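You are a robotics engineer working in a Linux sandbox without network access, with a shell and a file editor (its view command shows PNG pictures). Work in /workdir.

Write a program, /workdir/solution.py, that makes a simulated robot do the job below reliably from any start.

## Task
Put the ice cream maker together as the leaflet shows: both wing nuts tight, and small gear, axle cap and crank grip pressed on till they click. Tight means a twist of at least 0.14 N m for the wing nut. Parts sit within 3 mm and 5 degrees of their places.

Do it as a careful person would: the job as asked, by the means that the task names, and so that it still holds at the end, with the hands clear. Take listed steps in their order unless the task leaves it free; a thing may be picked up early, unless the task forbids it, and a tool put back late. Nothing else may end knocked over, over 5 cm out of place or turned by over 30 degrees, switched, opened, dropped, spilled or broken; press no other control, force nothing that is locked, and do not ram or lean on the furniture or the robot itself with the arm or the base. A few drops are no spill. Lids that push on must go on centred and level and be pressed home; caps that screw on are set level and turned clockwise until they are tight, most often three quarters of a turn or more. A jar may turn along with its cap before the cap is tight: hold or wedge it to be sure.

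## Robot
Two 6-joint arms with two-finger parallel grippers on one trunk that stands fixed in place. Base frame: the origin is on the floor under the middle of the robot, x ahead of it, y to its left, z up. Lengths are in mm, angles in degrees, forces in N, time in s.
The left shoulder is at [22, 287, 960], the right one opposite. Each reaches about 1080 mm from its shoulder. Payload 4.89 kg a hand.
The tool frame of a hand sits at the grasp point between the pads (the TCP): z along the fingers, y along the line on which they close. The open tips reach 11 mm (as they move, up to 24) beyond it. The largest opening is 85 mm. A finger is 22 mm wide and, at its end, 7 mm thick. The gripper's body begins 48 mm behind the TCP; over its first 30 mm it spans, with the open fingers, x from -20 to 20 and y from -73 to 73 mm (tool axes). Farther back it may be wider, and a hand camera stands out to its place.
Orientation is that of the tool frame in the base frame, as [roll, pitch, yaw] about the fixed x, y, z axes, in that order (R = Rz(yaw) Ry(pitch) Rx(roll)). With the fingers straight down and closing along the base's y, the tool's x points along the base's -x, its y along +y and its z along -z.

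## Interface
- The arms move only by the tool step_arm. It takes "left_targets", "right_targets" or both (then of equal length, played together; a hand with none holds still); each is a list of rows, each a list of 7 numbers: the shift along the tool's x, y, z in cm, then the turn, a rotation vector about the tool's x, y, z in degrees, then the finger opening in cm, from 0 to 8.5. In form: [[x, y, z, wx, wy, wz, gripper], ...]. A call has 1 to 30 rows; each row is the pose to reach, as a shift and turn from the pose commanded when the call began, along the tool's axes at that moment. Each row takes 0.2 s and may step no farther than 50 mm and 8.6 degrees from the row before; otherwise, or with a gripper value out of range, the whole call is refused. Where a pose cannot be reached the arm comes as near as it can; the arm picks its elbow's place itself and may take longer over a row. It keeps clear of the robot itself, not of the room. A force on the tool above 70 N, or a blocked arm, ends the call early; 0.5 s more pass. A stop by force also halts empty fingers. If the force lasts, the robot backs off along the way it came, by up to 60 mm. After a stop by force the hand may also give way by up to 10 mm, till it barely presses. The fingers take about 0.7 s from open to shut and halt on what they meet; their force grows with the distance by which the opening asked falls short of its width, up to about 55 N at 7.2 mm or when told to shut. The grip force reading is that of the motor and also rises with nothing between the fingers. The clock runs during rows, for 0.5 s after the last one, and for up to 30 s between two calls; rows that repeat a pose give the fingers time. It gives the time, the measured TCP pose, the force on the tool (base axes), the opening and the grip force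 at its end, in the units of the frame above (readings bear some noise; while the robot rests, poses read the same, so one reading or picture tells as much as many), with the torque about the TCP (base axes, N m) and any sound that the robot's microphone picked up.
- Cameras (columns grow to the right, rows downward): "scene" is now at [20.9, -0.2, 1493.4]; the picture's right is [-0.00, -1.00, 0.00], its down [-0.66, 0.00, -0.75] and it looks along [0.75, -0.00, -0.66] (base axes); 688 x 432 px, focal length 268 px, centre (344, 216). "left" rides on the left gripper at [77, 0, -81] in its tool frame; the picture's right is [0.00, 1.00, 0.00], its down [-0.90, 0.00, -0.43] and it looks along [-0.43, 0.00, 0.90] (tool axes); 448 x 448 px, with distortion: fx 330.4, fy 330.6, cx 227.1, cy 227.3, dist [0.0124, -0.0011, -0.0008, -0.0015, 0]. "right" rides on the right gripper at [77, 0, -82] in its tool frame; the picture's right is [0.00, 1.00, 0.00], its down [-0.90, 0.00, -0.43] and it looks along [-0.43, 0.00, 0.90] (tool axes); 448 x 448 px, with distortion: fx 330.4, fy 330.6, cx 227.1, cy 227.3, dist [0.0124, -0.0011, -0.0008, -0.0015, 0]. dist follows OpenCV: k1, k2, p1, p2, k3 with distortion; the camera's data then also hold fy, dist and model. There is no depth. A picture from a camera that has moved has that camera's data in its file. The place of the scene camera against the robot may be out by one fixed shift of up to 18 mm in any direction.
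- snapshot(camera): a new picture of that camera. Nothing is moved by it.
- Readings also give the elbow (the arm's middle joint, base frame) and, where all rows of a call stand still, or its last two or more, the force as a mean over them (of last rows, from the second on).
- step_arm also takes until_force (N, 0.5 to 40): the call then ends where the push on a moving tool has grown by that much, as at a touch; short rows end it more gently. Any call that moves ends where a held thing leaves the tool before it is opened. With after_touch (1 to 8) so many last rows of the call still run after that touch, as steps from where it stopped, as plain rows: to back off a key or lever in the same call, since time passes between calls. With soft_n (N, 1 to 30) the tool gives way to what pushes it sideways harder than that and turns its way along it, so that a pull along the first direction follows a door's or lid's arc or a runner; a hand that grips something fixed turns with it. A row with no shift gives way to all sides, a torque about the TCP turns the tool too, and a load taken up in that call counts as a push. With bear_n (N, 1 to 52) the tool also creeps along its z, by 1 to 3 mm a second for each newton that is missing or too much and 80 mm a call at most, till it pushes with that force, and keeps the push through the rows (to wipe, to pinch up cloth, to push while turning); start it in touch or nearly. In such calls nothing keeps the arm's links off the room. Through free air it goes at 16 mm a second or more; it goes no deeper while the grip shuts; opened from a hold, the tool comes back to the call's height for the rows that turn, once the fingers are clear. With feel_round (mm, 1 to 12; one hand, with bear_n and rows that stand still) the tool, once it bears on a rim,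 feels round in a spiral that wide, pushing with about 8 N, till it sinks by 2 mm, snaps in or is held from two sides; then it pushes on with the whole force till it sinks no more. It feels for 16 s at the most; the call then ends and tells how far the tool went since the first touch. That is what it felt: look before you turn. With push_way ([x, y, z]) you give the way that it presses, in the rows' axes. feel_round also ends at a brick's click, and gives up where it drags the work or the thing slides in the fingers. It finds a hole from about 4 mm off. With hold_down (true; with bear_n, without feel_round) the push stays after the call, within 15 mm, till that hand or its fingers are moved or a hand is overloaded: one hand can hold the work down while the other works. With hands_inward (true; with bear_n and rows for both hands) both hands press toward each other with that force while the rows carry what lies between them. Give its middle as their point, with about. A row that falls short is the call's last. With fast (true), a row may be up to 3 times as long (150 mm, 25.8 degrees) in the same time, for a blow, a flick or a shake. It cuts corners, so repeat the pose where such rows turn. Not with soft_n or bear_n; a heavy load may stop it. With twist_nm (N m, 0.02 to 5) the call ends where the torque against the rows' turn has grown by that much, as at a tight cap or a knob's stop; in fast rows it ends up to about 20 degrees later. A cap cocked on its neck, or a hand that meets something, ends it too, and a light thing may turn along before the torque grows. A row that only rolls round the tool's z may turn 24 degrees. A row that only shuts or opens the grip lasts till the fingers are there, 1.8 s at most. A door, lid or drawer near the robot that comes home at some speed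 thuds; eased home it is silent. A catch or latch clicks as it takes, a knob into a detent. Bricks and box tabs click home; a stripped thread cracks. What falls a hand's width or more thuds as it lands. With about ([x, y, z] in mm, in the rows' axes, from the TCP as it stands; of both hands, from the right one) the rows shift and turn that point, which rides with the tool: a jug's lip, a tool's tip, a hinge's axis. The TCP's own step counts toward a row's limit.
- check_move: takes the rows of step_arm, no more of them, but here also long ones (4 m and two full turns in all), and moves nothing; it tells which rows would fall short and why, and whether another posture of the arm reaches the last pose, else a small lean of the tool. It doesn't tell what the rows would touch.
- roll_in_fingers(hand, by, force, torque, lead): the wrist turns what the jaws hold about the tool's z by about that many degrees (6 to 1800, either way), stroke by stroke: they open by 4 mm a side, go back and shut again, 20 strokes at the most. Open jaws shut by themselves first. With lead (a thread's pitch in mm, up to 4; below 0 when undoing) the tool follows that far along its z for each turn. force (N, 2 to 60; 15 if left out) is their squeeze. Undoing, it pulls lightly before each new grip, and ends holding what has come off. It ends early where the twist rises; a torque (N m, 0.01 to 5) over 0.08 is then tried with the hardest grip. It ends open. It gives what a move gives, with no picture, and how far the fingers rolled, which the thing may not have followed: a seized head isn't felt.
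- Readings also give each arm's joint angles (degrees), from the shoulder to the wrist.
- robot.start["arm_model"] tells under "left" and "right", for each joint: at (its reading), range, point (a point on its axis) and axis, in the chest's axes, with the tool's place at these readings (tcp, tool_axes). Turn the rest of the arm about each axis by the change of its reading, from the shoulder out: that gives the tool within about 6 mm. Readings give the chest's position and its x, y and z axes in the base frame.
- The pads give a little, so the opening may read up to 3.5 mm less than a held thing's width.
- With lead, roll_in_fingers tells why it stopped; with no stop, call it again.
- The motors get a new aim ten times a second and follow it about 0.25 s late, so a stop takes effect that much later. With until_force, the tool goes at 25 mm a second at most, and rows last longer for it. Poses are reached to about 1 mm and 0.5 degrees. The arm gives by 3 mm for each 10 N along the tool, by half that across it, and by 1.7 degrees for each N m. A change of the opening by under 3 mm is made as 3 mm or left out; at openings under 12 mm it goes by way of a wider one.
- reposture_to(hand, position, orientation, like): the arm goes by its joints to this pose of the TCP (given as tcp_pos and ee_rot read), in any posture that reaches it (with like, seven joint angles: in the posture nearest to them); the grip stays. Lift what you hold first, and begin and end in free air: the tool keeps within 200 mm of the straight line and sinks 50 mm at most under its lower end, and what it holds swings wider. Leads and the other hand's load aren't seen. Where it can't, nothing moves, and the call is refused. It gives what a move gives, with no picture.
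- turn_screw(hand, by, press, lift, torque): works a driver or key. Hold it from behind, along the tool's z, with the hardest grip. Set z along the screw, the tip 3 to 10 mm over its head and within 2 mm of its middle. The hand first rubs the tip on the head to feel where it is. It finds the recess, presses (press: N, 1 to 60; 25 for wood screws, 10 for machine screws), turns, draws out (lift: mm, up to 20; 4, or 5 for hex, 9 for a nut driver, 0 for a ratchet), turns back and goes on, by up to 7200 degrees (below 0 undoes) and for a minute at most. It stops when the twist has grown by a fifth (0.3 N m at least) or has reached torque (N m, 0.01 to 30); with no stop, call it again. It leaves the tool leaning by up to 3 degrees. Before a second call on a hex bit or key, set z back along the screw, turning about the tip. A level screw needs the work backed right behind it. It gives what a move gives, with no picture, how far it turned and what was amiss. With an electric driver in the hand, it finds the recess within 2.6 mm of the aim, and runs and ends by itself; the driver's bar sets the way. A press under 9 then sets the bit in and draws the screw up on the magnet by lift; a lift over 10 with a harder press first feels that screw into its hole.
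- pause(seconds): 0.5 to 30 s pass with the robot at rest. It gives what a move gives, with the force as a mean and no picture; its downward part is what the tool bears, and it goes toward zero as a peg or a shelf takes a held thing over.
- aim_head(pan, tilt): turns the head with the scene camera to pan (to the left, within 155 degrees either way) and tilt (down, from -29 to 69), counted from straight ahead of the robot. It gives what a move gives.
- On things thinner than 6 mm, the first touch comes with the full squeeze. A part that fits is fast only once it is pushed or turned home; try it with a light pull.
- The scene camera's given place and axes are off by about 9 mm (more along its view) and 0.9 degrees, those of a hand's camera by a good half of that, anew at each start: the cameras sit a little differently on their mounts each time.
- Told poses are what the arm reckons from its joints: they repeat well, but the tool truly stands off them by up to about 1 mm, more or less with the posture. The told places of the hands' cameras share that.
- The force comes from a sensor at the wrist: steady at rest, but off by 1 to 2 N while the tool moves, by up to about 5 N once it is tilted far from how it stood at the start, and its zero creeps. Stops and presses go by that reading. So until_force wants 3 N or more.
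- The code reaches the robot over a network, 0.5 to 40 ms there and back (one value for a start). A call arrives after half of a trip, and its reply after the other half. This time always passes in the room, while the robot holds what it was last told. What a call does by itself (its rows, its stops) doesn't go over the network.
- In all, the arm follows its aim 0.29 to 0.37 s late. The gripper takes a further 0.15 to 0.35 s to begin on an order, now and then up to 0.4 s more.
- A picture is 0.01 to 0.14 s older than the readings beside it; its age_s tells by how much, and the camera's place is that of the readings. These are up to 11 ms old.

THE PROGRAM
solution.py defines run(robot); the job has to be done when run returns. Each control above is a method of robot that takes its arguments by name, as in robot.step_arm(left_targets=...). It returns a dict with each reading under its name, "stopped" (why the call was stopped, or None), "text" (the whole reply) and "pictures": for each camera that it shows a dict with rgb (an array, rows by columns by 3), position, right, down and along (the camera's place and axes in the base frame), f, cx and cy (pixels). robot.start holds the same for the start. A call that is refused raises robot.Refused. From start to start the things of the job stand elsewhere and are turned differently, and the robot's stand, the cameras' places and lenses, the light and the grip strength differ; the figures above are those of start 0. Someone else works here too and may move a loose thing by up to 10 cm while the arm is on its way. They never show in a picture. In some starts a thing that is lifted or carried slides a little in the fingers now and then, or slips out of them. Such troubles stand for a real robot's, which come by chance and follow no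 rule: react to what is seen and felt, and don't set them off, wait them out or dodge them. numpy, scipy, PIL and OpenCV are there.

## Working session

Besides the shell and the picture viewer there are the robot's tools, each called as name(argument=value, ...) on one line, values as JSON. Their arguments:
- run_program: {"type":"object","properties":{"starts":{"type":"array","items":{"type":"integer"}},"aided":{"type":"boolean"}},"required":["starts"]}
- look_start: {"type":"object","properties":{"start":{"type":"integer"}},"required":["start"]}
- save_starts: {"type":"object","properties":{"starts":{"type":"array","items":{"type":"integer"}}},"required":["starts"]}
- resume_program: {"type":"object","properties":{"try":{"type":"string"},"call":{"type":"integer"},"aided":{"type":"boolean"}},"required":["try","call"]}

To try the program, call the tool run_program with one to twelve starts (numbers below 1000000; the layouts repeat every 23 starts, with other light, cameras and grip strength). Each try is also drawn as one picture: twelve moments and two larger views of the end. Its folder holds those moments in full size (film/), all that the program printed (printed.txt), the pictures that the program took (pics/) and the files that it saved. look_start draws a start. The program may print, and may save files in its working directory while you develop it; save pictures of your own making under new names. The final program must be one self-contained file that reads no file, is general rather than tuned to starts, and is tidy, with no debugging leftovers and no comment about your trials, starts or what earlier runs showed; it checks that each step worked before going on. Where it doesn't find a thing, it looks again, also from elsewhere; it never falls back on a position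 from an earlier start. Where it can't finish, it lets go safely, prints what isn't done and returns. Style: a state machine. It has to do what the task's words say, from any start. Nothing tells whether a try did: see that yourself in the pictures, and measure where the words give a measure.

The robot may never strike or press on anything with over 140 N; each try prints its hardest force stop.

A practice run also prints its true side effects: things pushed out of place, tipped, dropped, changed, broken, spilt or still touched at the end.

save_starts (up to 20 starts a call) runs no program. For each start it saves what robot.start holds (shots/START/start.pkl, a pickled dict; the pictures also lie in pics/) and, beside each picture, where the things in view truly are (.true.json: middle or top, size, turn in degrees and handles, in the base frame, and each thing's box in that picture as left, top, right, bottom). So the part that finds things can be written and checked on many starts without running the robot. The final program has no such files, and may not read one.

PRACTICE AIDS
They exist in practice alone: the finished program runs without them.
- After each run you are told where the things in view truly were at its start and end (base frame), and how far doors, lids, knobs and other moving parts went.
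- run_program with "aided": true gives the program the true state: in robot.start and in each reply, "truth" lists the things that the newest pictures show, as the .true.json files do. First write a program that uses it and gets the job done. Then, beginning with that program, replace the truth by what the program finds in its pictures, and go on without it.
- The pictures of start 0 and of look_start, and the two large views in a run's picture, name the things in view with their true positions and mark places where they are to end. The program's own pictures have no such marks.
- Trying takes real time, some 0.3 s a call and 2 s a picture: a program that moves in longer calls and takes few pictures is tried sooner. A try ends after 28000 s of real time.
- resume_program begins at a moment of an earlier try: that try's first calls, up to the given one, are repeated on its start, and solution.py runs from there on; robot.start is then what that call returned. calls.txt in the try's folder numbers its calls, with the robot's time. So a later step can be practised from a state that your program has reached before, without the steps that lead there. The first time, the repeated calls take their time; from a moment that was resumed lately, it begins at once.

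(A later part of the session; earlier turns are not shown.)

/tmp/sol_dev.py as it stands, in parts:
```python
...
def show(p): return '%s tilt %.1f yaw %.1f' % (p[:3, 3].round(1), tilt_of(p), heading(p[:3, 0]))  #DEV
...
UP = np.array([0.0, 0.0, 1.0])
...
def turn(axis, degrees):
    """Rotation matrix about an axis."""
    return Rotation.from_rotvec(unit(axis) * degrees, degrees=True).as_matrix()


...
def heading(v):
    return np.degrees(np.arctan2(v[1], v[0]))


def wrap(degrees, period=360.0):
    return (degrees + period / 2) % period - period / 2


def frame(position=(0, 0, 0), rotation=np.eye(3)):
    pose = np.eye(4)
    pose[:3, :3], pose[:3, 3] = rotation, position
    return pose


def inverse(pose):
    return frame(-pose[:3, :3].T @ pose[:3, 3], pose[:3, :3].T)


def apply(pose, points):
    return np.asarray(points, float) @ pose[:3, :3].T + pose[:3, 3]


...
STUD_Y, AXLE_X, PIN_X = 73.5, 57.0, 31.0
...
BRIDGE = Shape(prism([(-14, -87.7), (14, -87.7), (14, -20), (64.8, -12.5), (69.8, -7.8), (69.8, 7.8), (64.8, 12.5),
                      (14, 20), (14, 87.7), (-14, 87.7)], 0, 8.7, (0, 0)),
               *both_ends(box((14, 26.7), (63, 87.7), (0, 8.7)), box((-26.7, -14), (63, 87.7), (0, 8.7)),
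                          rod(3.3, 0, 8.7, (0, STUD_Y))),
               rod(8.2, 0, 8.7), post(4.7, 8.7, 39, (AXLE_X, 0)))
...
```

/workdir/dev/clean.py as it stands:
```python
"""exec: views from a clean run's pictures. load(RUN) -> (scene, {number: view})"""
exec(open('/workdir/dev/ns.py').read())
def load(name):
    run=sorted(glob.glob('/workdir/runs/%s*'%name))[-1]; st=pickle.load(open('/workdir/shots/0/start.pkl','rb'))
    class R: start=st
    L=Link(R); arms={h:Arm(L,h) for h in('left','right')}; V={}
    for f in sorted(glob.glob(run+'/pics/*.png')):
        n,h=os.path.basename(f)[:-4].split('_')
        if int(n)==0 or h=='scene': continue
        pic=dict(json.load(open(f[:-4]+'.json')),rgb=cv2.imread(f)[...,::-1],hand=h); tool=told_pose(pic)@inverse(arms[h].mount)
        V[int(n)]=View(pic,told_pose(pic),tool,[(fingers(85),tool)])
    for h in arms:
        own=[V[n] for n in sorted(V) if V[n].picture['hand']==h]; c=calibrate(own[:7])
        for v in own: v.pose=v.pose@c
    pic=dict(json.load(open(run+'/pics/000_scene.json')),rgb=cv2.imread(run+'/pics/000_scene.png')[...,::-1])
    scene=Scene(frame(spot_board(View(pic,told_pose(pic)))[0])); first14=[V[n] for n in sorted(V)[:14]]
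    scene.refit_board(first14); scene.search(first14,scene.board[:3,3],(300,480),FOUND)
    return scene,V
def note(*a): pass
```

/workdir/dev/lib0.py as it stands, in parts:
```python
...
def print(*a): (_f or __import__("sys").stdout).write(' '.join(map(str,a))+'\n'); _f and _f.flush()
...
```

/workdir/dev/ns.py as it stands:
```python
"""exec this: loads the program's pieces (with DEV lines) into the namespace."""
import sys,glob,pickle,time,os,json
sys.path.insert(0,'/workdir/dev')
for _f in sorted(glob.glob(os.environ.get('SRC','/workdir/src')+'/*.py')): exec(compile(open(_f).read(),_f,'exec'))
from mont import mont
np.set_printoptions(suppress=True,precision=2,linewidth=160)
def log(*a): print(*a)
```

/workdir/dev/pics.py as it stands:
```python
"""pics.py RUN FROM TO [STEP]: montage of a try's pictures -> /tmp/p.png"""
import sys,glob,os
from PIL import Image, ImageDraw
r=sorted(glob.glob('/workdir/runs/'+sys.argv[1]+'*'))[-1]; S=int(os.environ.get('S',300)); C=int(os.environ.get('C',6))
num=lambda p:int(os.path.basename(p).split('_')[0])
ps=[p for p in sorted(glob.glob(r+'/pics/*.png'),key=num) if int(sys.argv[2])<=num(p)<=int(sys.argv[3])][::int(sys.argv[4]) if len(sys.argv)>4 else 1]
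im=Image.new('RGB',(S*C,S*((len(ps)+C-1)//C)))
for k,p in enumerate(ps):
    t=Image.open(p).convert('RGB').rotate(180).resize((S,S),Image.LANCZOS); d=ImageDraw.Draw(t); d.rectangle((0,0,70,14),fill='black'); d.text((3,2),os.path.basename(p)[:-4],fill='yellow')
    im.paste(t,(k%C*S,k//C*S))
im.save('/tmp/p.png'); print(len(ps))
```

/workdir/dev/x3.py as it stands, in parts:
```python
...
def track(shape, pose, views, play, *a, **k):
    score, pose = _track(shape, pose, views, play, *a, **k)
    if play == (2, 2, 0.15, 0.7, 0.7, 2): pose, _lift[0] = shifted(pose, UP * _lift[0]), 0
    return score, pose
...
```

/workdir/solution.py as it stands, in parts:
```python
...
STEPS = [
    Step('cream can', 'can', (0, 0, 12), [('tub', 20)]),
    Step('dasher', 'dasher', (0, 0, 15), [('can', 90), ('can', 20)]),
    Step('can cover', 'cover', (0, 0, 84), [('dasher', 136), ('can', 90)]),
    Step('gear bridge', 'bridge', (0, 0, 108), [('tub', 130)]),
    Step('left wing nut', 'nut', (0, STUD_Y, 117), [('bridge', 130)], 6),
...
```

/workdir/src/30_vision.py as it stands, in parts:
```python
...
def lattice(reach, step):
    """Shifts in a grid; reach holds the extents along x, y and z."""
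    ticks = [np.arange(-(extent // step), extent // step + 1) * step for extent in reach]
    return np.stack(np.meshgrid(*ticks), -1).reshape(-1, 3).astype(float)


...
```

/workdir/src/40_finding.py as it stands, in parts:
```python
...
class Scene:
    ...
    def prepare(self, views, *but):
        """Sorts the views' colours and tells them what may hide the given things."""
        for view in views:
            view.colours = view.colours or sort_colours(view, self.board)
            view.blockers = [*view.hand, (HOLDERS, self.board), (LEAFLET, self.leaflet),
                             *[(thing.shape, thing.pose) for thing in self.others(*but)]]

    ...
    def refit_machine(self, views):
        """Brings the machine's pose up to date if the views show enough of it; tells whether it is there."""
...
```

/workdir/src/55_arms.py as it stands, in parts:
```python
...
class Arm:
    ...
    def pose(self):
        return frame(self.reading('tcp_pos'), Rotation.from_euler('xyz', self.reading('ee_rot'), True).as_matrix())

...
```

View /tmp/p.png

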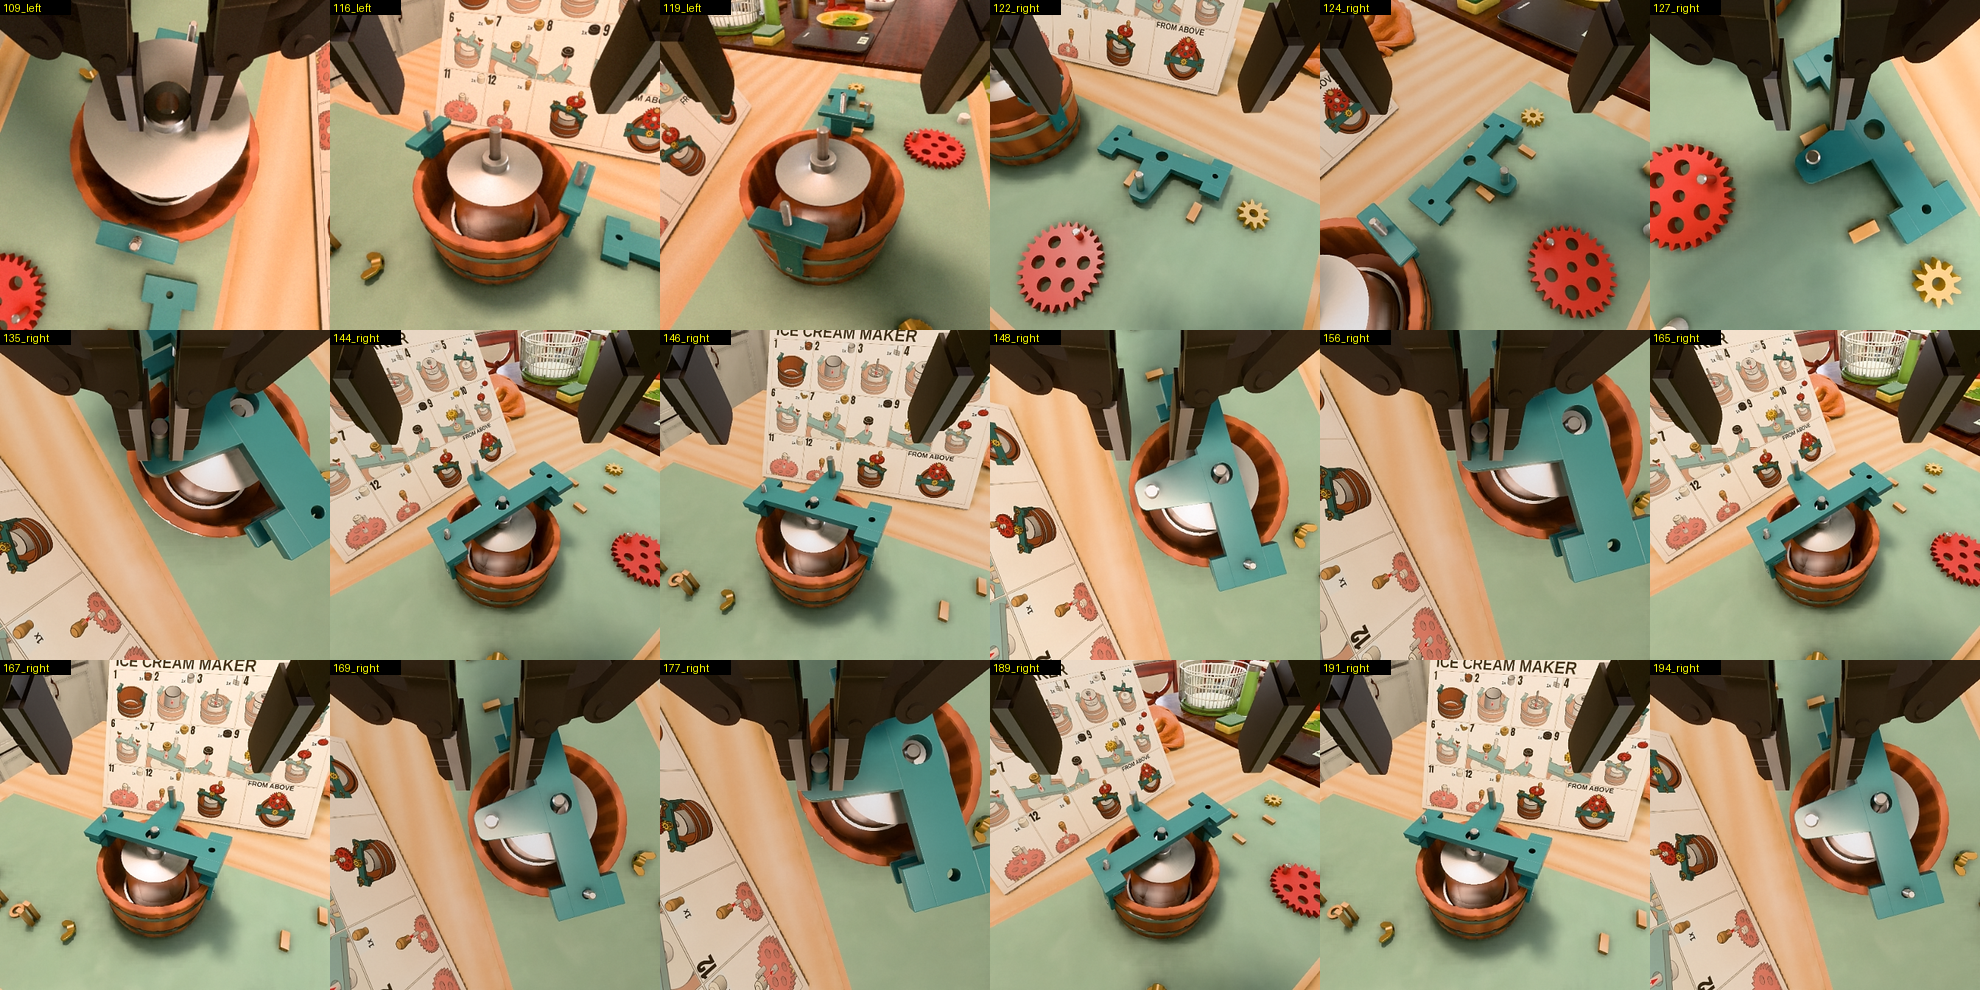

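```bash
cd /workdir && S=440 C=4 python3 dev/pics.py 058_start327 201 263; sed -n 138,285p runs/058_start327/calls.txt | tr '\n' ';' | sed 's/ s step_arm//g'
```

```text
12
138 290.2 s snapshot;139 293.2;140 293.2 s snapshot;141 298.9;142 298.9 s snapshot;143 302.3;144 303.4;145 305.1;146 306.6;147 307.8;148 309.7;149 309.8 s snapshot;150 311.1;151 313.0;152 315.1;153 316.2;154 318.2;155 319.5;156 321.1;157 322.6;158 324.3;159 328.0;160 328.0 s snapshot;161 331.0;162 331.0 s snapshot;163 336.7;164 336.7 s snapshot;165 340.1;166 341.2;167 342.9;168 344.4;169 345.6;170 347.5;171 347.6 s snapshot;172 348.9;173 351.3;174 352.6;175 353.7;176 355.6;177 357.1;178 358.4;179 358.4 s snapshot;180 359.8;181 361.3;182 363.8;183 365.2;184 367.1;185 369.0;186 372.7;187 372.7 s snapshot;188 375.7;189 375.8 s snapshot;190 380.8;191 382.1;192 382.1 s snapshot;193 385.5;194 386.6;195 388.3;196 389.8;197 391.0;198 392.9;199 392.9 s snapshot;200 394.3;201 396.3;202 398.3;203 399.4;204 401.1;205 403.4;206 404.9;207 406.4;208 408.1;209 411.8;210 411.8 s snapshot;211 414.8;212 414.9 s snapshot;213 420.4;214 420.5 s snapshot;215 423.9;216 425.6;217 427.1;218 428.3;219 430.2;220 430.2 s snapshot;221 431.6;222 435.1;223 436.6;224 438.3;225 441.9;226 442.0 s snapshot;227 444.9;228 445.0 s snapshot;229 448.8;230 452.5;231 452.6 s snapshot;232 456.2;233 456.2 s snapshot;234 457.2;235 460.1;236 460.1 s snapshot;237 470.7;238 470.8 s snapshot;239 474.1;240 475.2;241 476.7;242 478.2;243 480.0;244 484.9;245 487.8;246 489.3;247 491.0;248 495.3;249 495.3 s snapshot;250 498.7;251 498.8 s snapshot;252 503.1;253 505.0;254 505.1 s snapshot;255 511.2;256 511.3 s snapshot;257 514.7;258 516.2;259 517.7;260 519.2;261 524.3;262 524.3 s snapshot;263 527.1;264 528.6;265 530.3;266 533.0;267 533.0 s snapshot;268 536.0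;269 536.1 s snapshot;270 540.5;271 544.7;272 548.2;273 549.9;274 551.6;275 555.8;276 555.9 s snapshot;277 556.9;278 559.0;279 562.6;280 565.6;281 569.1;282 572.2;283 575.5;284 578.4;285 582.4;
```

View /tmp/p.png

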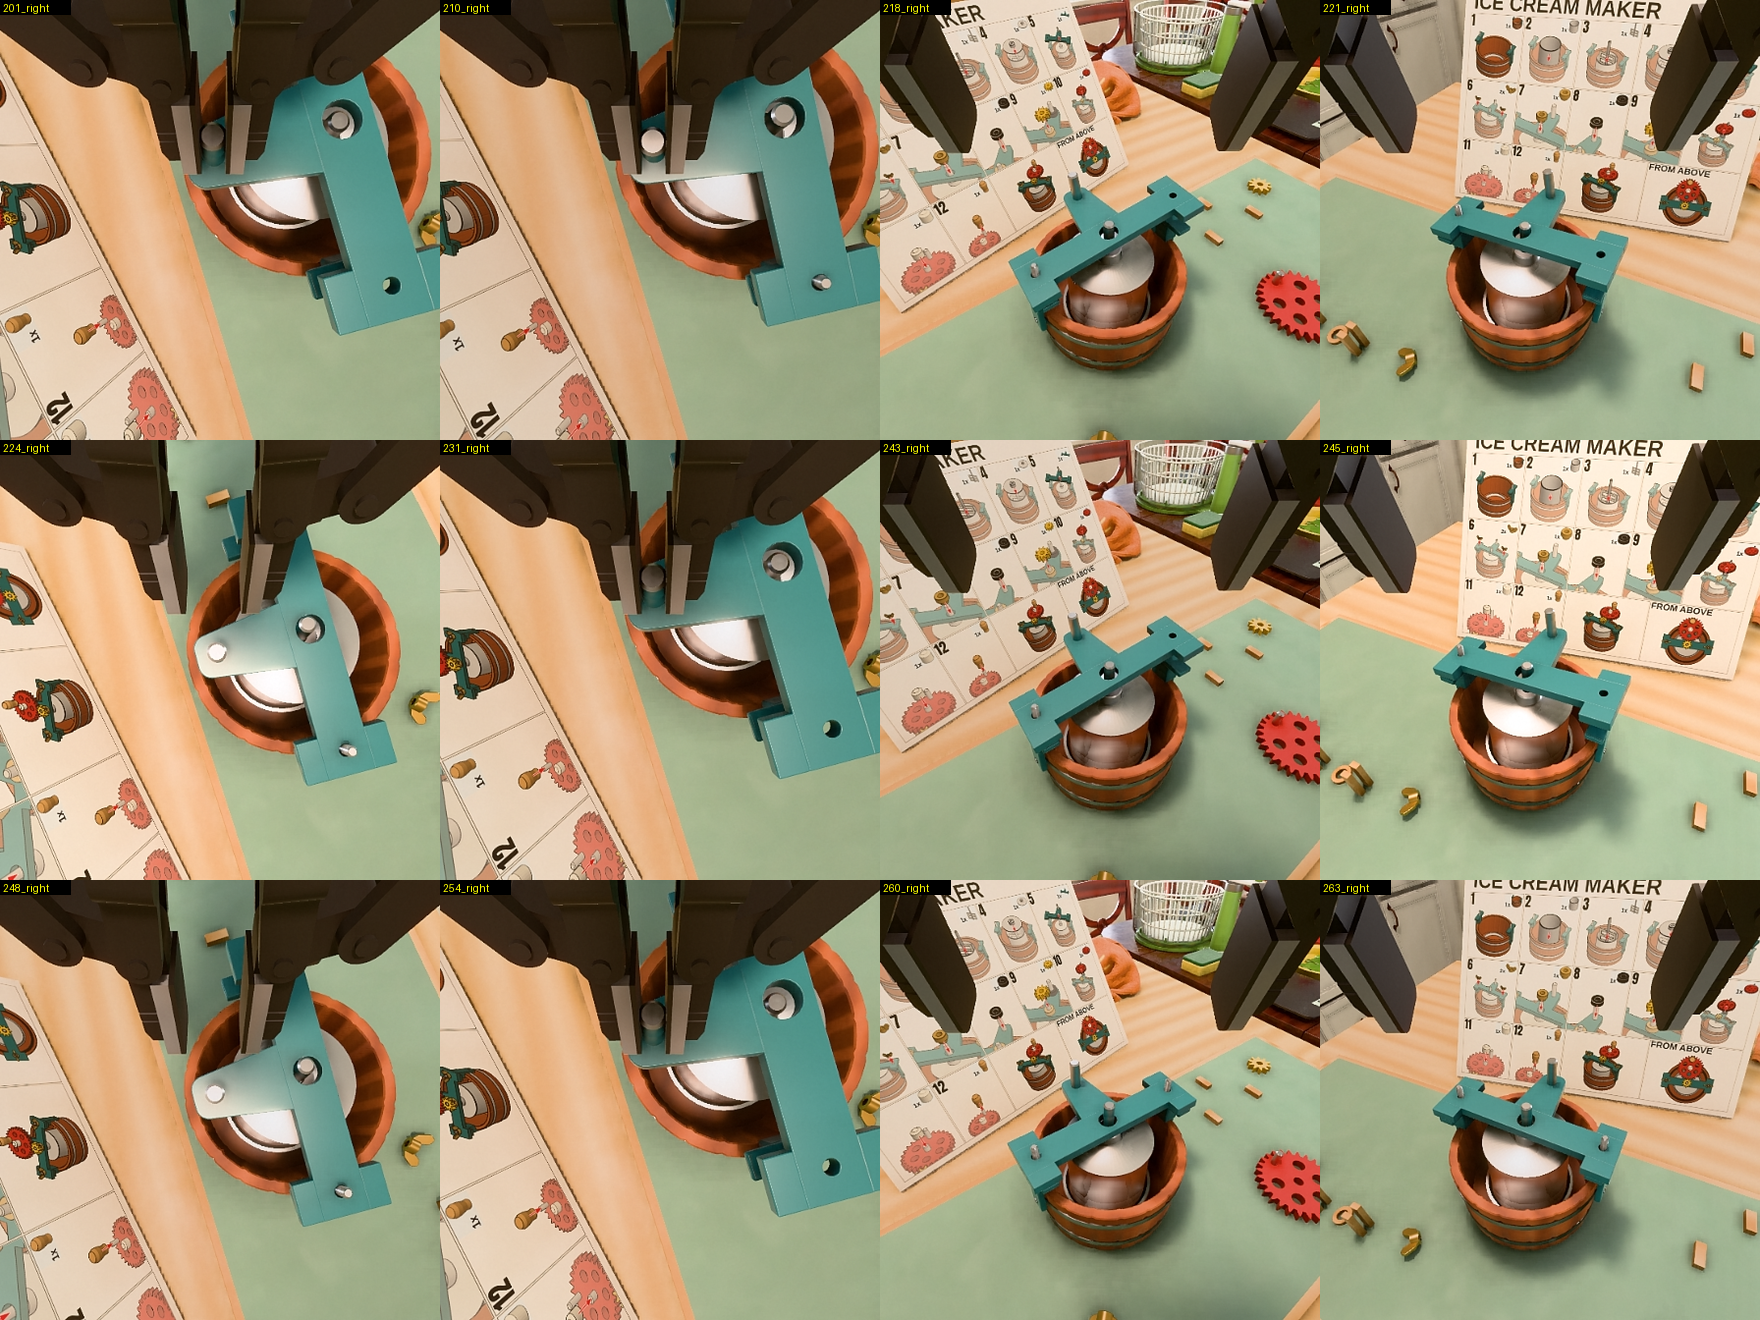

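```bash
cd /workdir && grep -n -i "bridge" src/2*.py src/4*.py src/6*.py src/7*.py src/8*.py | head -50; sed -n '/def refit_machine/,/def grounds/p' src/40_finding.py | head -120
```

```text
src/20_shapes.py:61:BRIDGE = Shape(prism([(-14, -87.7), (14, -87.7), (14, -20), (64.8, -12.5), (69.8, -7.8), (69.8, 7.8), (64.8, 12.5),
src/20_shapes.py:76:# The tub with the bridge on its studs.
src/20_shapes.py:77:BRIDGE_SEAT = frame(UP * 108)
src/20_shapes.py:78:FRAME = Shape((TUB.vertices, TUB.faces), placed((BRIDGE.vertices, BRIDGE.faces), BRIDGE_SEAT))
src/20_shapes.py:82:BRIDGE_MARK = Shape(post(4.7, 8.7, 39, (AXLE_X, 0)))
src/25_parts.py:33:    Kind('bridge', BRIDGE, ['teal'], 14, 360, [STANDING], [turn((0, 1, 0), 42), turn((0, 1, 0), 200)], BRIDGE_MARK),
src/25_parts.py:52:    Step('gear bridge', 'bridge', (0, 0, 108), [('tub', 130)]),
src/25_parts.py:53:    Step('left wing nut', 'nut', (0, STUD_Y, 117), [('bridge', 130)], 6),
src/25_parts.py:54:    Step('right wing nut', 'nut', (0, -STUD_Y, 117), [('bridge', 130)], 6),
src/25_parts.py:55:    Step('flanged bush', 'bush', (0, 0, 109.5), [('dasher', 136), ('bridge', 116.7)]),
src/25_parts.py:56:    Step('wheel spacer', 'spacer', (AXLE_X, 0, 117), [('bridge', 147)]),
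src/25_parts.py:57:    Step('small gear', 'gear', (0, 0, 126), [('bridge', 136)], 1, 62),
src/25_parts.py:58:    Step('crank wheel', 'wheel', (AXLE_X, 0, 126), [('bridge', 147), ('gear', 136)]),
src/25_parts.py:59:    Step('axle cap', 'cap', (AXLE_X, 0, 137), [('bridge', 147)], 1, 54),
src/40_finding.py:348:        old, bridge = self.tub.pose, self.built('bridge')
src/40_finding.py:349:        shape = FRAME if bridge else TUB
src/40_finding.py:350:        self.prepare(views, self.tub, bridge)
src/40_finding.py:402:        """Corrects the pose of a part of the machine that has some play; the bridge has none against the tub."""
src/40_finding.py:408:        if score > SEEN and thing.kind.name == 'bridge':
src/40_finding.py:409:            self.move_machine(pose @ inverse(BRIDGE_SEAT))
src/70_planning.py:82:    'bridge': [pinches((AXLE_X, 0, 27), 9.4, (8,), 48, ROUND, (0,), 10.5),
src/70_planning.py:97:# Grasps on the left end of the bridge from outside, the lower the better.
src/70_planning.py:98:BRIDGE_END = pinches((0, STUD_Y, 3), 53.4, (6,), 64, (-90,), (0,))
src/70_planning.py:99:BRIDGE_END = BRIDGE_END._replace(prices=-5 * BRIDGE_END.poses[:, 2, 2] + 9 * (BRIDGE_END.poses[:, 1, 2] > 0))
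src/70_planning.py:106:    'bridge': [(STANDING, STANDING), (turn((0, 1, 0), -42), STANDING)],
src/70_planning.py:157:    count, apart, step = (24, 45, 15) if kind.name == 'bridge' else (5, 110, 30)
    def refit_machine(self, views):
        """Brings the machine's pose up to date if the views show enough of it; tells whether it is there."""
        old, bridge = self.tub.pose, self.built('bridge')
        shape = FRAME if bridge else TUB
        self.prepare(views, self.tub, bridge)
        if sum(len(view.outline(shape, old, 400)[0]) for view in views) < 50:
            return True
        start = frame((*old[:2, 3], self.board[2, 3]), old[:3, :3])
        for shifts, most in ((lattice((12, 12, 0), 1), 15), (lattice((110, 110, 0), 3), 45)):
            score, pose = track(shape, start, views, (2, 2, 0.25, 0.02, 0.02, 2), shifts,
                                spun(start, UP, set(range(-most, most + 1, 5)) - {0}, start[:3, 3]))
            log('machine', round(score, 2), show(pose)); note('machine', views, [(shape, pose)])  #DEV
            if score > SEEN:
                break
        if score > GLIMPSED:
            self.move_machine(pose)
        return score > GLIMPSED

    def refit_held(self, thing, view):
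        """Refits a part in the hand, where it may have slid, sunk or swung about the jaws' axis.

        Only the long dasher shows all that well, and its shaft may also have rolled. Of the others one picture hardly
        tells the distance, so a slip is taken to be upright; one along the line of sight shows in their size, of which
        the round grip tells too little.
        """
        self.prepare([view])
        shape, old, jaws, pinch = thing.shape, view.tool @ thing.held, view.tool[:3, 1], apply(view.tool, (0, 0, 18))
        across = unit(np.cross(jaws, apply(old, shape.middle) - view.eye))
        away, pivot, play = np.cross(across, jaws), apply(inverse(old), pinch), (0.5, 0.3, 0.02, 0.4, 0.6, 0.6)
        shifts, how = np.outer(range(-9, 10), across), dict(axes=np.c_[across, jaws, away], pivot=pivot)
        if thing.kind.name == 'dasher':
            rated = []
            for depth in range(0, 16, 3):
                sunk = shifted(old, UP * -depth)
                swings = [one for rolled in spun(sunk, sunk[:3, 2], range(-8, 9, 4), sunk[:3, 3])
                          for one in spun(rolled, jaws, range(-6, 7), pinch)]
                score, pose = track(shape, sunk, [view], (*play[:5], 2), shifts, swings, **how)
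                rated.append((score, depth / 150 + angle_between(pose[:3, 2], old[:3, 2]) / 80, pose))
        else:
            swings = spun(old, jaws, (-24, -16, -8, 8, 16, 24), pinch)
            score, pose = track(shape, old, [view], play, shifts, swings, (0.17, 0.3), **how)
            slip, level = apply(pose, pivot) - pinch, away * (1, 1, 0)
            share = np.clip(abs(slip @ across) - 2, 0, 1) * (thing.kind.name != 'can')
            rated = [(score, 0, shifted(pose, -share * away * (level @ slip) / (level @ level + 0.05)))]
            overlap = (apply(old, shape.vertices)[:, 2].max() - pinch[2] + 5) * (thing.kind.name != 'grip')
            for depth in np.arange(6, min(overlap, 16), 3):
                sunk = fit(shape, shifted(old, UP * -depth), [view], play, count=240, **how)
                rated.append((agreement(shape, sunk, [view]), 0.12 + depth / 200, sunk))
        score, pose = best_rated(rated)
        log('held', score, 'moved', apply(pose, pivot) - pinch, rotvec(pose[:3, :3] @ old[:3, :3].T) @ view.tool[:3, :3], show(pose)); note('held', [view], [(thing.shape, pose)]); truth(thing)  #DEV
        if score > GLIMPSED:
            thing.held = inverse(view.tool) @ pose
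        view.hand.append((shape, pose))
        return score

    def refit_part(self, thing, views):
        """Corrects the pose of a part of the machine that has some play; the bridge has none against the tub."""
        self.prepare(views, thing)
        lean, spin = PLAY.get(thing.kind.name, (0.05, 0.5))
        pose = fit(thing.shape, thing.pose, views, (0.5, 0.5, 0.1, lean, lean, spin), count=300)
        score = agreement(thing.shape, pose, views)
        log('  base', thing.kind.name, score, show(inverse(self.tub.pose) @ pose)); note('base', views, [(thing.shape, pose)])  #DEV
        if score > SEEN and thing.kind.name == 'bridge':
            self.move_machine(pose @ inverse(BRIDGE_SEAT))
        elif score > SEEN:
            thing.pose = pose
```

```bash
cd /workdir && cat > dev/t_327.py <<'EOF'
exec(open('/workdir/dev/clean.py').read())
import builtins
def log(*a): pass
scene,V=load('058_start327')
print('tub survey',show(scene.tub.pose))
scene.tub.pose = frame(scene.tub.pose[:3, 3], turn(UP, wrap(heading(scene.tub.pose[:3, 0]), 180)))
br=[t for t in scene.things if t.kind.name=='bridge'][0]
def tub_from(ns):
    old=scene.tub.pose; scene.refit_machine([V[n] for n in ns]); p=scene.tub.pose; scene.tub.pose=old; return p
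print('tub left views',show(tub_from([116,119])))
for pair in [(144,146),(165,167),(189,191),(218,221),(243,245),(260,263)]:
    vs=[V[n] for n in pair]; T=tub_from(pair)
    scene.prepare(vs,br)
    best=max([track(BRIDGE,T@frame(UP*z,turn((1,0,0),a)),vs,(1,1,1,1,1,1),lattice((3,3,3),1)) for z,a in ((108,0),(119,-8),(119,8))],key=first)
    rel=inverse(T)@best[1]
    print(pair,'tub',show(T),'| bridge',round(best[0],2),show(rel),'left hole',apply(rel,(0,STUD_Y,0)).round(1),'right hole',apply(rel,(0,-STUD_Y,0)).round(1))
for n in (135,156,177,201,210,231,254):
    print(n,'tub from hover view',show(tub_from([n])))
EOF
timeout 550 python3 dev/t_327.py 2>&1 | grep -v '^machine' | tail -30
```

```text
tub survey [839.5 -49.8 759.3] tilt 0.0 yaw -180.0
tub left views [839.3 -50.6 758.9] tilt 0.0 yaw 0.0
(144, 146) tub [841.  -50.1 759.3] tilt 0.0 yaw 0.0 | bridge 0.62 [ -3.2  -0.1 120.4] tilt 7.9 yaw -2.0 left hole [ -0.6  72.7 110.3] right hole [ -5.8 -72.8 130.5]
(165, 167) tub [841.3 -50.1 759.3] tilt 0.0 yaw -0.3 | bridge 0.62 [ -3.3  -0.1 120.3] tilt 7.9 yaw -2.8 left hole [  0.3  72.6 110.2] right hole [ -6.9 -72.8 130.5]
(189, 191) tub [841.7 -50.2 759.3] tilt 0.0 yaw -0.5 | bridge 0.62 [ -2.5   0.  120.8] tilt 7.9 yaw -1.8 left hole [ -0.2  72.8 110.7] right hole [ -4.8 -72.7 131. ]
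(218, 221) tub [842.4 -50.2 759.3] tilt 0.0 yaw -0.8 | bridge 0.63 [ -3.2  -0.  120.5] tilt 7.9 yaw -2.8 left hole [  0.4  72.7 110.4] right hole [ -6.7 -72.7 130.5]
(243, 245) tub [842.3 -50.1 759.3] tilt 0.0 yaw -1.1 | bridge 0.62 [ -2.5  -0.2 120.4] tilt 7.9 yaw -2.0 left hole [  0.1  72.5 110.3] right hole [ -5.1 -73.  130.5]
(260, 263) tub [842.1 -50.2 759.3] tilt 0.0 yaw -1.2 | bridge 0.65 [ -0.5   0.  108.9] tilt 0.1 yaw -0.6 left hole [  0.2  73.5 109. ] right hole [ -1.2 -73.5 108.8]
135 tub from hover view [839.6 -50.6 759.2] tilt 0.0 yaw 0.7
156 tub from hover view [839.6 -50.  759.2] tilt 0.0 yaw 0.3
177 tub from hover view [839.9 -49.9 759.2] tilt 0.0 yaw 0.1
201 tub from hover view [839.5 -49.8 759.3] tilt 0.0 yaw 0.0
210 tub from hover view [839.5 -49.8 759.3] tilt 0.0 yaw 0.0
231 tub from hover view [840.8 -50.1 759.2] tilt 0.0 yaw 0.8
254 tub from hover view [839.5 -49.8 759.3] tilt 0.0 yaw 0.0
```

```bash
cd /workdir && cat dev/x4.py; cat dev/exp.py; cat src/05_dev.py; cat src/99_dev.py; sed -n 70,100p src/70_planning.py; sed -n '/def peck/,/def bear/p' src/55_arms.py; diff -rq src dev/keep/src_058
```

```text
MOST_SETBACKS = 6
del STEPS[2:]
_pick, _n = Assembly.pick, [0]
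def pick(self):
    state = _pick(self)
    if self.step.name == 'dasher' and not _n[0]:
        _n[0] = 1
        rng = np.random.default_rng(int(abs(self.scene.board[:2, 3]).sum() * 1000))
        a, x, z = rng.uniform(-4, 4), rng.uniform(-5, 5), rng.uniform(0, 8) * (rng.random() < .4)
        tool = self.arm.pose; pose = tool @ self.thing.held
        pose = shifted(turned(pose, turn(tool[:3, 1], a), apply(tool, (0, 0, 18))), x * unit(np.cross(tool[:3, 1], UP)) + UP * z)
        log('INJECT', a, x, z, 'foot error', (pose - tool @ self.thing.held)[:3, 3], 'true held', self.thing.held.round(4).tolist())
        self.thing.held = inverse(tool) @ pose
    return state
Assembly.pick = pick
"""exp.py FILE: solution.py = src (without dev tail) + an experiment"""
import sys,glob
src=''.join(open(f).read()+'\n\n' for f in sorted(glob.glob('/workdir/src/*.py')))
open('/workdir/solution.py','w').write(src+open(sys.argv[1]).read())
LOG, NOTES, CALLS, TRUTH = [], [], [0, 0.0], {}  #DEV
def log(*a): LOG.append(' '.join(str(x.round(2) if isinstance(x, np.ndarray) else round(float(x), 2) if isinstance(x, float) else x) for x in a))  #DEV
def show(p): return '%s tilt %.1f yaw %.1f' % (p[:3, 3].round(1), tilt_of(p), heading(p[:3, 0]))  #DEV
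def describe(t): return '%s tilt %.1f yaw %.1f roll %.0f' % (t.middle.round(1), tilt_of(t.pose), heading(t.pose[:3, 0]), np.degrees(np.arcsin(t.pose[2, 0])))  #DEV
def note(tag, views, items): NOTES.append((len(LOG), tag, [(v.picture.get('n'), v.pose, v.tool, [(s.vertices.astype('f4'), s.faces.astype('i2'), p) for s, p in v.hand]) for v in views], [(s.vertices.astype('f4'), s.faces.astype('i2'), p) for s, p in items])); LOG[-1] += ' #%d' % (len(NOTES) - 1)  #DEV
def trace(a, r): h = 'left' if 'left_targets' in a else 'right'; LOG.append('    . %d [%s] %s n%d %s p%s F%s T%s w%s %s %s' % (CALLS[0], r['time'], h[0], len(a[h + '_targets']), {k: v for k, v in a.items() if 'targets' not in k} or '', r[h + '_tcp_pos'], r[h + '_wrist_force'], r[h + '_ft_torque'], r[h + '_width'], (r['stopped'] or '')[8:110], [l for l in r['text'].splitlines() if l.startswith('heard')] or ''))  #DEV
np.set_printoptions(suppress=True, linewidth=200)  #DEV
def truth(thing): LOG.append('    truth ' + '; '.join('%s %s yaw %s tilt %s z %s' % (t['name'], t['centre'], t['yaw'], t['tilt'], t['foot_top_z']) for t in TRUTH.get('now') or [] if t['name'].endswith((thing.kind.name, 'tub'))))  #DEV
class Counted:  #DEV
    def __init__(s, r): s.r, s.start, s.Refused = r, r.start, r.Refused  #DEV
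    def __getattr__(s, k):  #DEV
        def call(**a):  #DEV
            o = getattr(s.r, k)(**a); CALLS[0] += 1  #DEV
            if k == 'snapshot': TRUTH['now'] = o.get('truth')  #DEV
            return o  #DEV
        return call  #DEV
def run(robot):  #DEV
    import pickle, traceback, time  #DEV
    job = Assembly(Counted(robot)); t0 = time.process_time()  #DEV
    try: job.run()  #DEV
    except Exception: LOG.append(traceback.format_exc()); print(LOG[-1][-600:])  #DEV
    open('log.txt', 'w').write('\n'.join(LOG)); pickle.dump(NOTES, open('notes.pkl', 'wb'))  #DEV
        if len(best):
            yield Grasps(inverse(pose) @ tools[best], prices[best], width, False)


ROUND = range(0, 360, 15)
GRASPS = {
    'can': [pinches((0, 40.5, 78), 4.5, (12, 16), 32, asides=(0,), floor=0),
            pinches((0, 40.5, 78), 4.5, (10,), asides=(0,), price=3, exact=False)],
    # The jaws close along the dasher's blade, so that a slip in them goes the way in which the can has room.
    'dasher': [pinches((0, 0, 110), 9.6, (7,), 48, (-15, 0, 15), (0,)),
               pinches((0, 0, 106), 9.6, (2, 3, 4), 72, price=2)],
    'cover': [pinches((0, 0, 17.5), 23.6, (2, 3, 4.5), floor=12)],
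    'bridge': [pinches((AXLE_X, 0, 27), 9.4, (8,), 48, ROUND, (0,), 10.5),
               *[pinches((0, y, 4.5), 28, (3, 5), 24, (-90, 90), price=0.5) for y in (-40, 40)],
               pinches((60, 0, 4.35), 26.5, (8,), 176, asides=(0,), price=3, exact=False)],
    'nut': [pinches((0, 0, 5), 14, (2, 3, 4), 32), wing_pinches(),
            pinches((0, 0, 14), 2.7, (2.5, 4), 16, floor=9.2, price=1),
            pinches((0, 0, 12.2), 33, (2, 3), 176, (90,), (-5, 0, 5), price=4, exact=False)],
    'bush': [pinches((0, 0, 12.5), 24, (2, 3, 4.5, 7), 176)],
    'spacer': [pinches((0, 0, 5), 24, (2, 3, 4), 120)],
    'gear': [pinches((0, 0, 5.5), 34.3, (2, 3, 4)), pinches((0, 0, 5), 34.3, (4,), 176, price=2, exact=False),
             pinches((0, 0, 5), 35.5, (4,), 64, (90,), price=3, exact=False)],
    'wheel': [pinches((PIN_X, 0, 23), 7.8, (5, 8), 48, ROUND, (0,), 11.5)],
    'cap': [pinches((0, 0, 7.5), 18.2, (2, 3, 4.5, 6), 176)],
    'grip': [pinches((0, 0, 27), 22.6, (5, 8), 176)],
}

# Grasps on the left end of the bridge from outside, the lower the better.
BRIDGE_END = pinches((0, STUD_Y, 3), 53.4, (6,), 64, (-90,), (0,))
BRIDGE_END = BRIDGE_END._replace(prices=-5 * BRIDGE_END.poses[:, 2, 2] + 9 * (BRIDGE_END.poses[:, 1, 2] > 0))

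    def peck(self, aside, lift, depth, force):
        """Lifts the tool, steps aside and lowers it till it touches, to a depth under its present place."""
        here = shifted(self.aim, UP * (self.pose - self.aim)[2, 3])
        raised, over, low = (shifted(here, shift) for shift in (UP * lift, aside + UP * lift, aside - UP * depth))
        way = self.line(self.aim, raised, 4) * bool(lift) + self.line(raised, over, 4) * bool(np.any(aside))
        return self.follow(way + self.line(over, low, 2.5) + [low], until_force=force)

    def bear(self, force):
```

```bash
cd /workdir && cat > dev/x6.py <<'EOF'
MOST_SETBACKS = 5
del STEPS[4:]
EOF
python3 dev/exp.py dev/x6.py
cat > dev/t_bridge_logs.py <<'EOF'
import glob,re,collections
rows=[]
for f in sorted(glob.glob('/workdir/runs/0[2-5]*/log.txt')):
    L=open(f).read().splitlines(); on=False; cur=None
    for l in L:
        if l.startswith('=='):
            on='gear bridge' in l
            if on and l.startswith('== plan'): cur=dict(run=f.split('/')[3],pecks=0,res=None); rows.append(cur)
        if on and cur is not None:
            if l.startswith('peck'): cur['pecks']+=1
            if l.startswith('plan'): cur['plan']=l[l.index(' w '):][:30]
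            if l.startswith('!!') and not cur['res']: cur['res']=l[11:60]
rows=[r for r in rows if r['pecks']]
print(len(rows),collections.Counter(r['pecks'] for r in rows),collections.Counter(r['res'] for r in rows),collections.Counter(r['plan'].split()[1] for r in rows))
for r in rows:
    if r['res']: print(r)
EOF
python3 dev/t_bridge_logs.py
```

```text
121 Counter({1: 112, 2: 6, 3: 2, 4: 1}) Counter({None: 117, "Trouble('the part is out of place') ": 3, "Trouble('the part is not in the hand') ": 1}) Counter({'9.4': 120, '28': 1})
{'run': '029_start180', 'pecks': 1, 'res': "Trouble('the part is out of place') ", 'plan': ' w 9.4 lean 24.21 to None'}
{'run': '032_start228', 'pecks': 1, 'res': "Trouble('the part is not in the hand') ", 'plan': ' w 9.4 lean 35.91 to None'}
{'run': '035_start256', 'pecks': 2, 'res': "Trouble('the part is out of place') ", 'plan': ' w 9.4 lean 20.08 to None'}
{'run': '038_start275', 'pecks': 3, 'res': "Trouble('the part is out of place') ", 'plan': ' w 9.4 lean 36.41 to None'}
```

run_program(starts=[327], aided=true)

```text
start 327: the program ran to its end; ended at 259 s after 121 calls; force stops 0; side effects: none; picture: runs/059_start327/film.png
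truly, at the start (base frame, mm): cream can middle [832.0, 148.0, 798.0], turned -19.0 degrees; dasher middle [725.0, 120.0, 820.0], turned -90.0 degrees; can cover middle [877.0, 336.0, 770.0], turned -125.0 degrees; gear bridge middle [863.0, -255.0, 787.0], turned 94.0 degrees; flanged bush middle [752.0, 207.0, 767.0], turned -7.0 degrees; wheel spacer middle [783.0, 328.0, 763.0], turned -114.0 degrees; crank wheel middle [715.0, -230.0, 774.0], turned -90.0 degrees; wing nut middle [734.0, 32.0, 766.0], turned -137.0 degrees; wing nut middle [628.0, 213.0, 761.0], turned 8.0 degrees; small gear middle [873.0, -385.0, 764.0], turned -138.0 degrees; axle cap middle [665.0, -328.0, 767.0], turned -73.0 degrees; crank grip middle [690.0, -407.0, 770.0], turned 89.0 degrees; ice cream maker work board middle [790.0, -50.0, 774.0], turned -90.0 degrees; ice cream maker tub middle [840.0, -50.0, 824.0], turned -90.0 degrees
truly, at the end (base frame, mm): cream can middle [840.0, -50.0, 810.0], turned 7.0 degrees; dasher middle [839.0, -50.0, 835.0], turned 90.0 degrees; can cover middle [840.0, -50.0, 854.0], turned -70.0 degrees; gear bridge middle [861.0, -50.0, 886.0], turned -90.0 degrees; flanged bush middle [752.0, 207.0, 767.0], turned -7.0 degrees; wheel spacer middle [783.0, 328.0, 763.0], turned -114.0 degrees; crank wheel middle [715.0, -230.0, 774.0], turned -90.0 degrees; wing nut middle [628.0, 213.0, 761.0], turned 8.0 degrees; small gear middle [873.0, -385.0, 764.0], turned -138.0 degrees; axle cap middle [665.0, -328.0, 767.0], turned -73.0 degrees; crank grip middle [690.0, -407.0, 770.0], turned 89.0 degrees
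The ice cream maker is put together.
```

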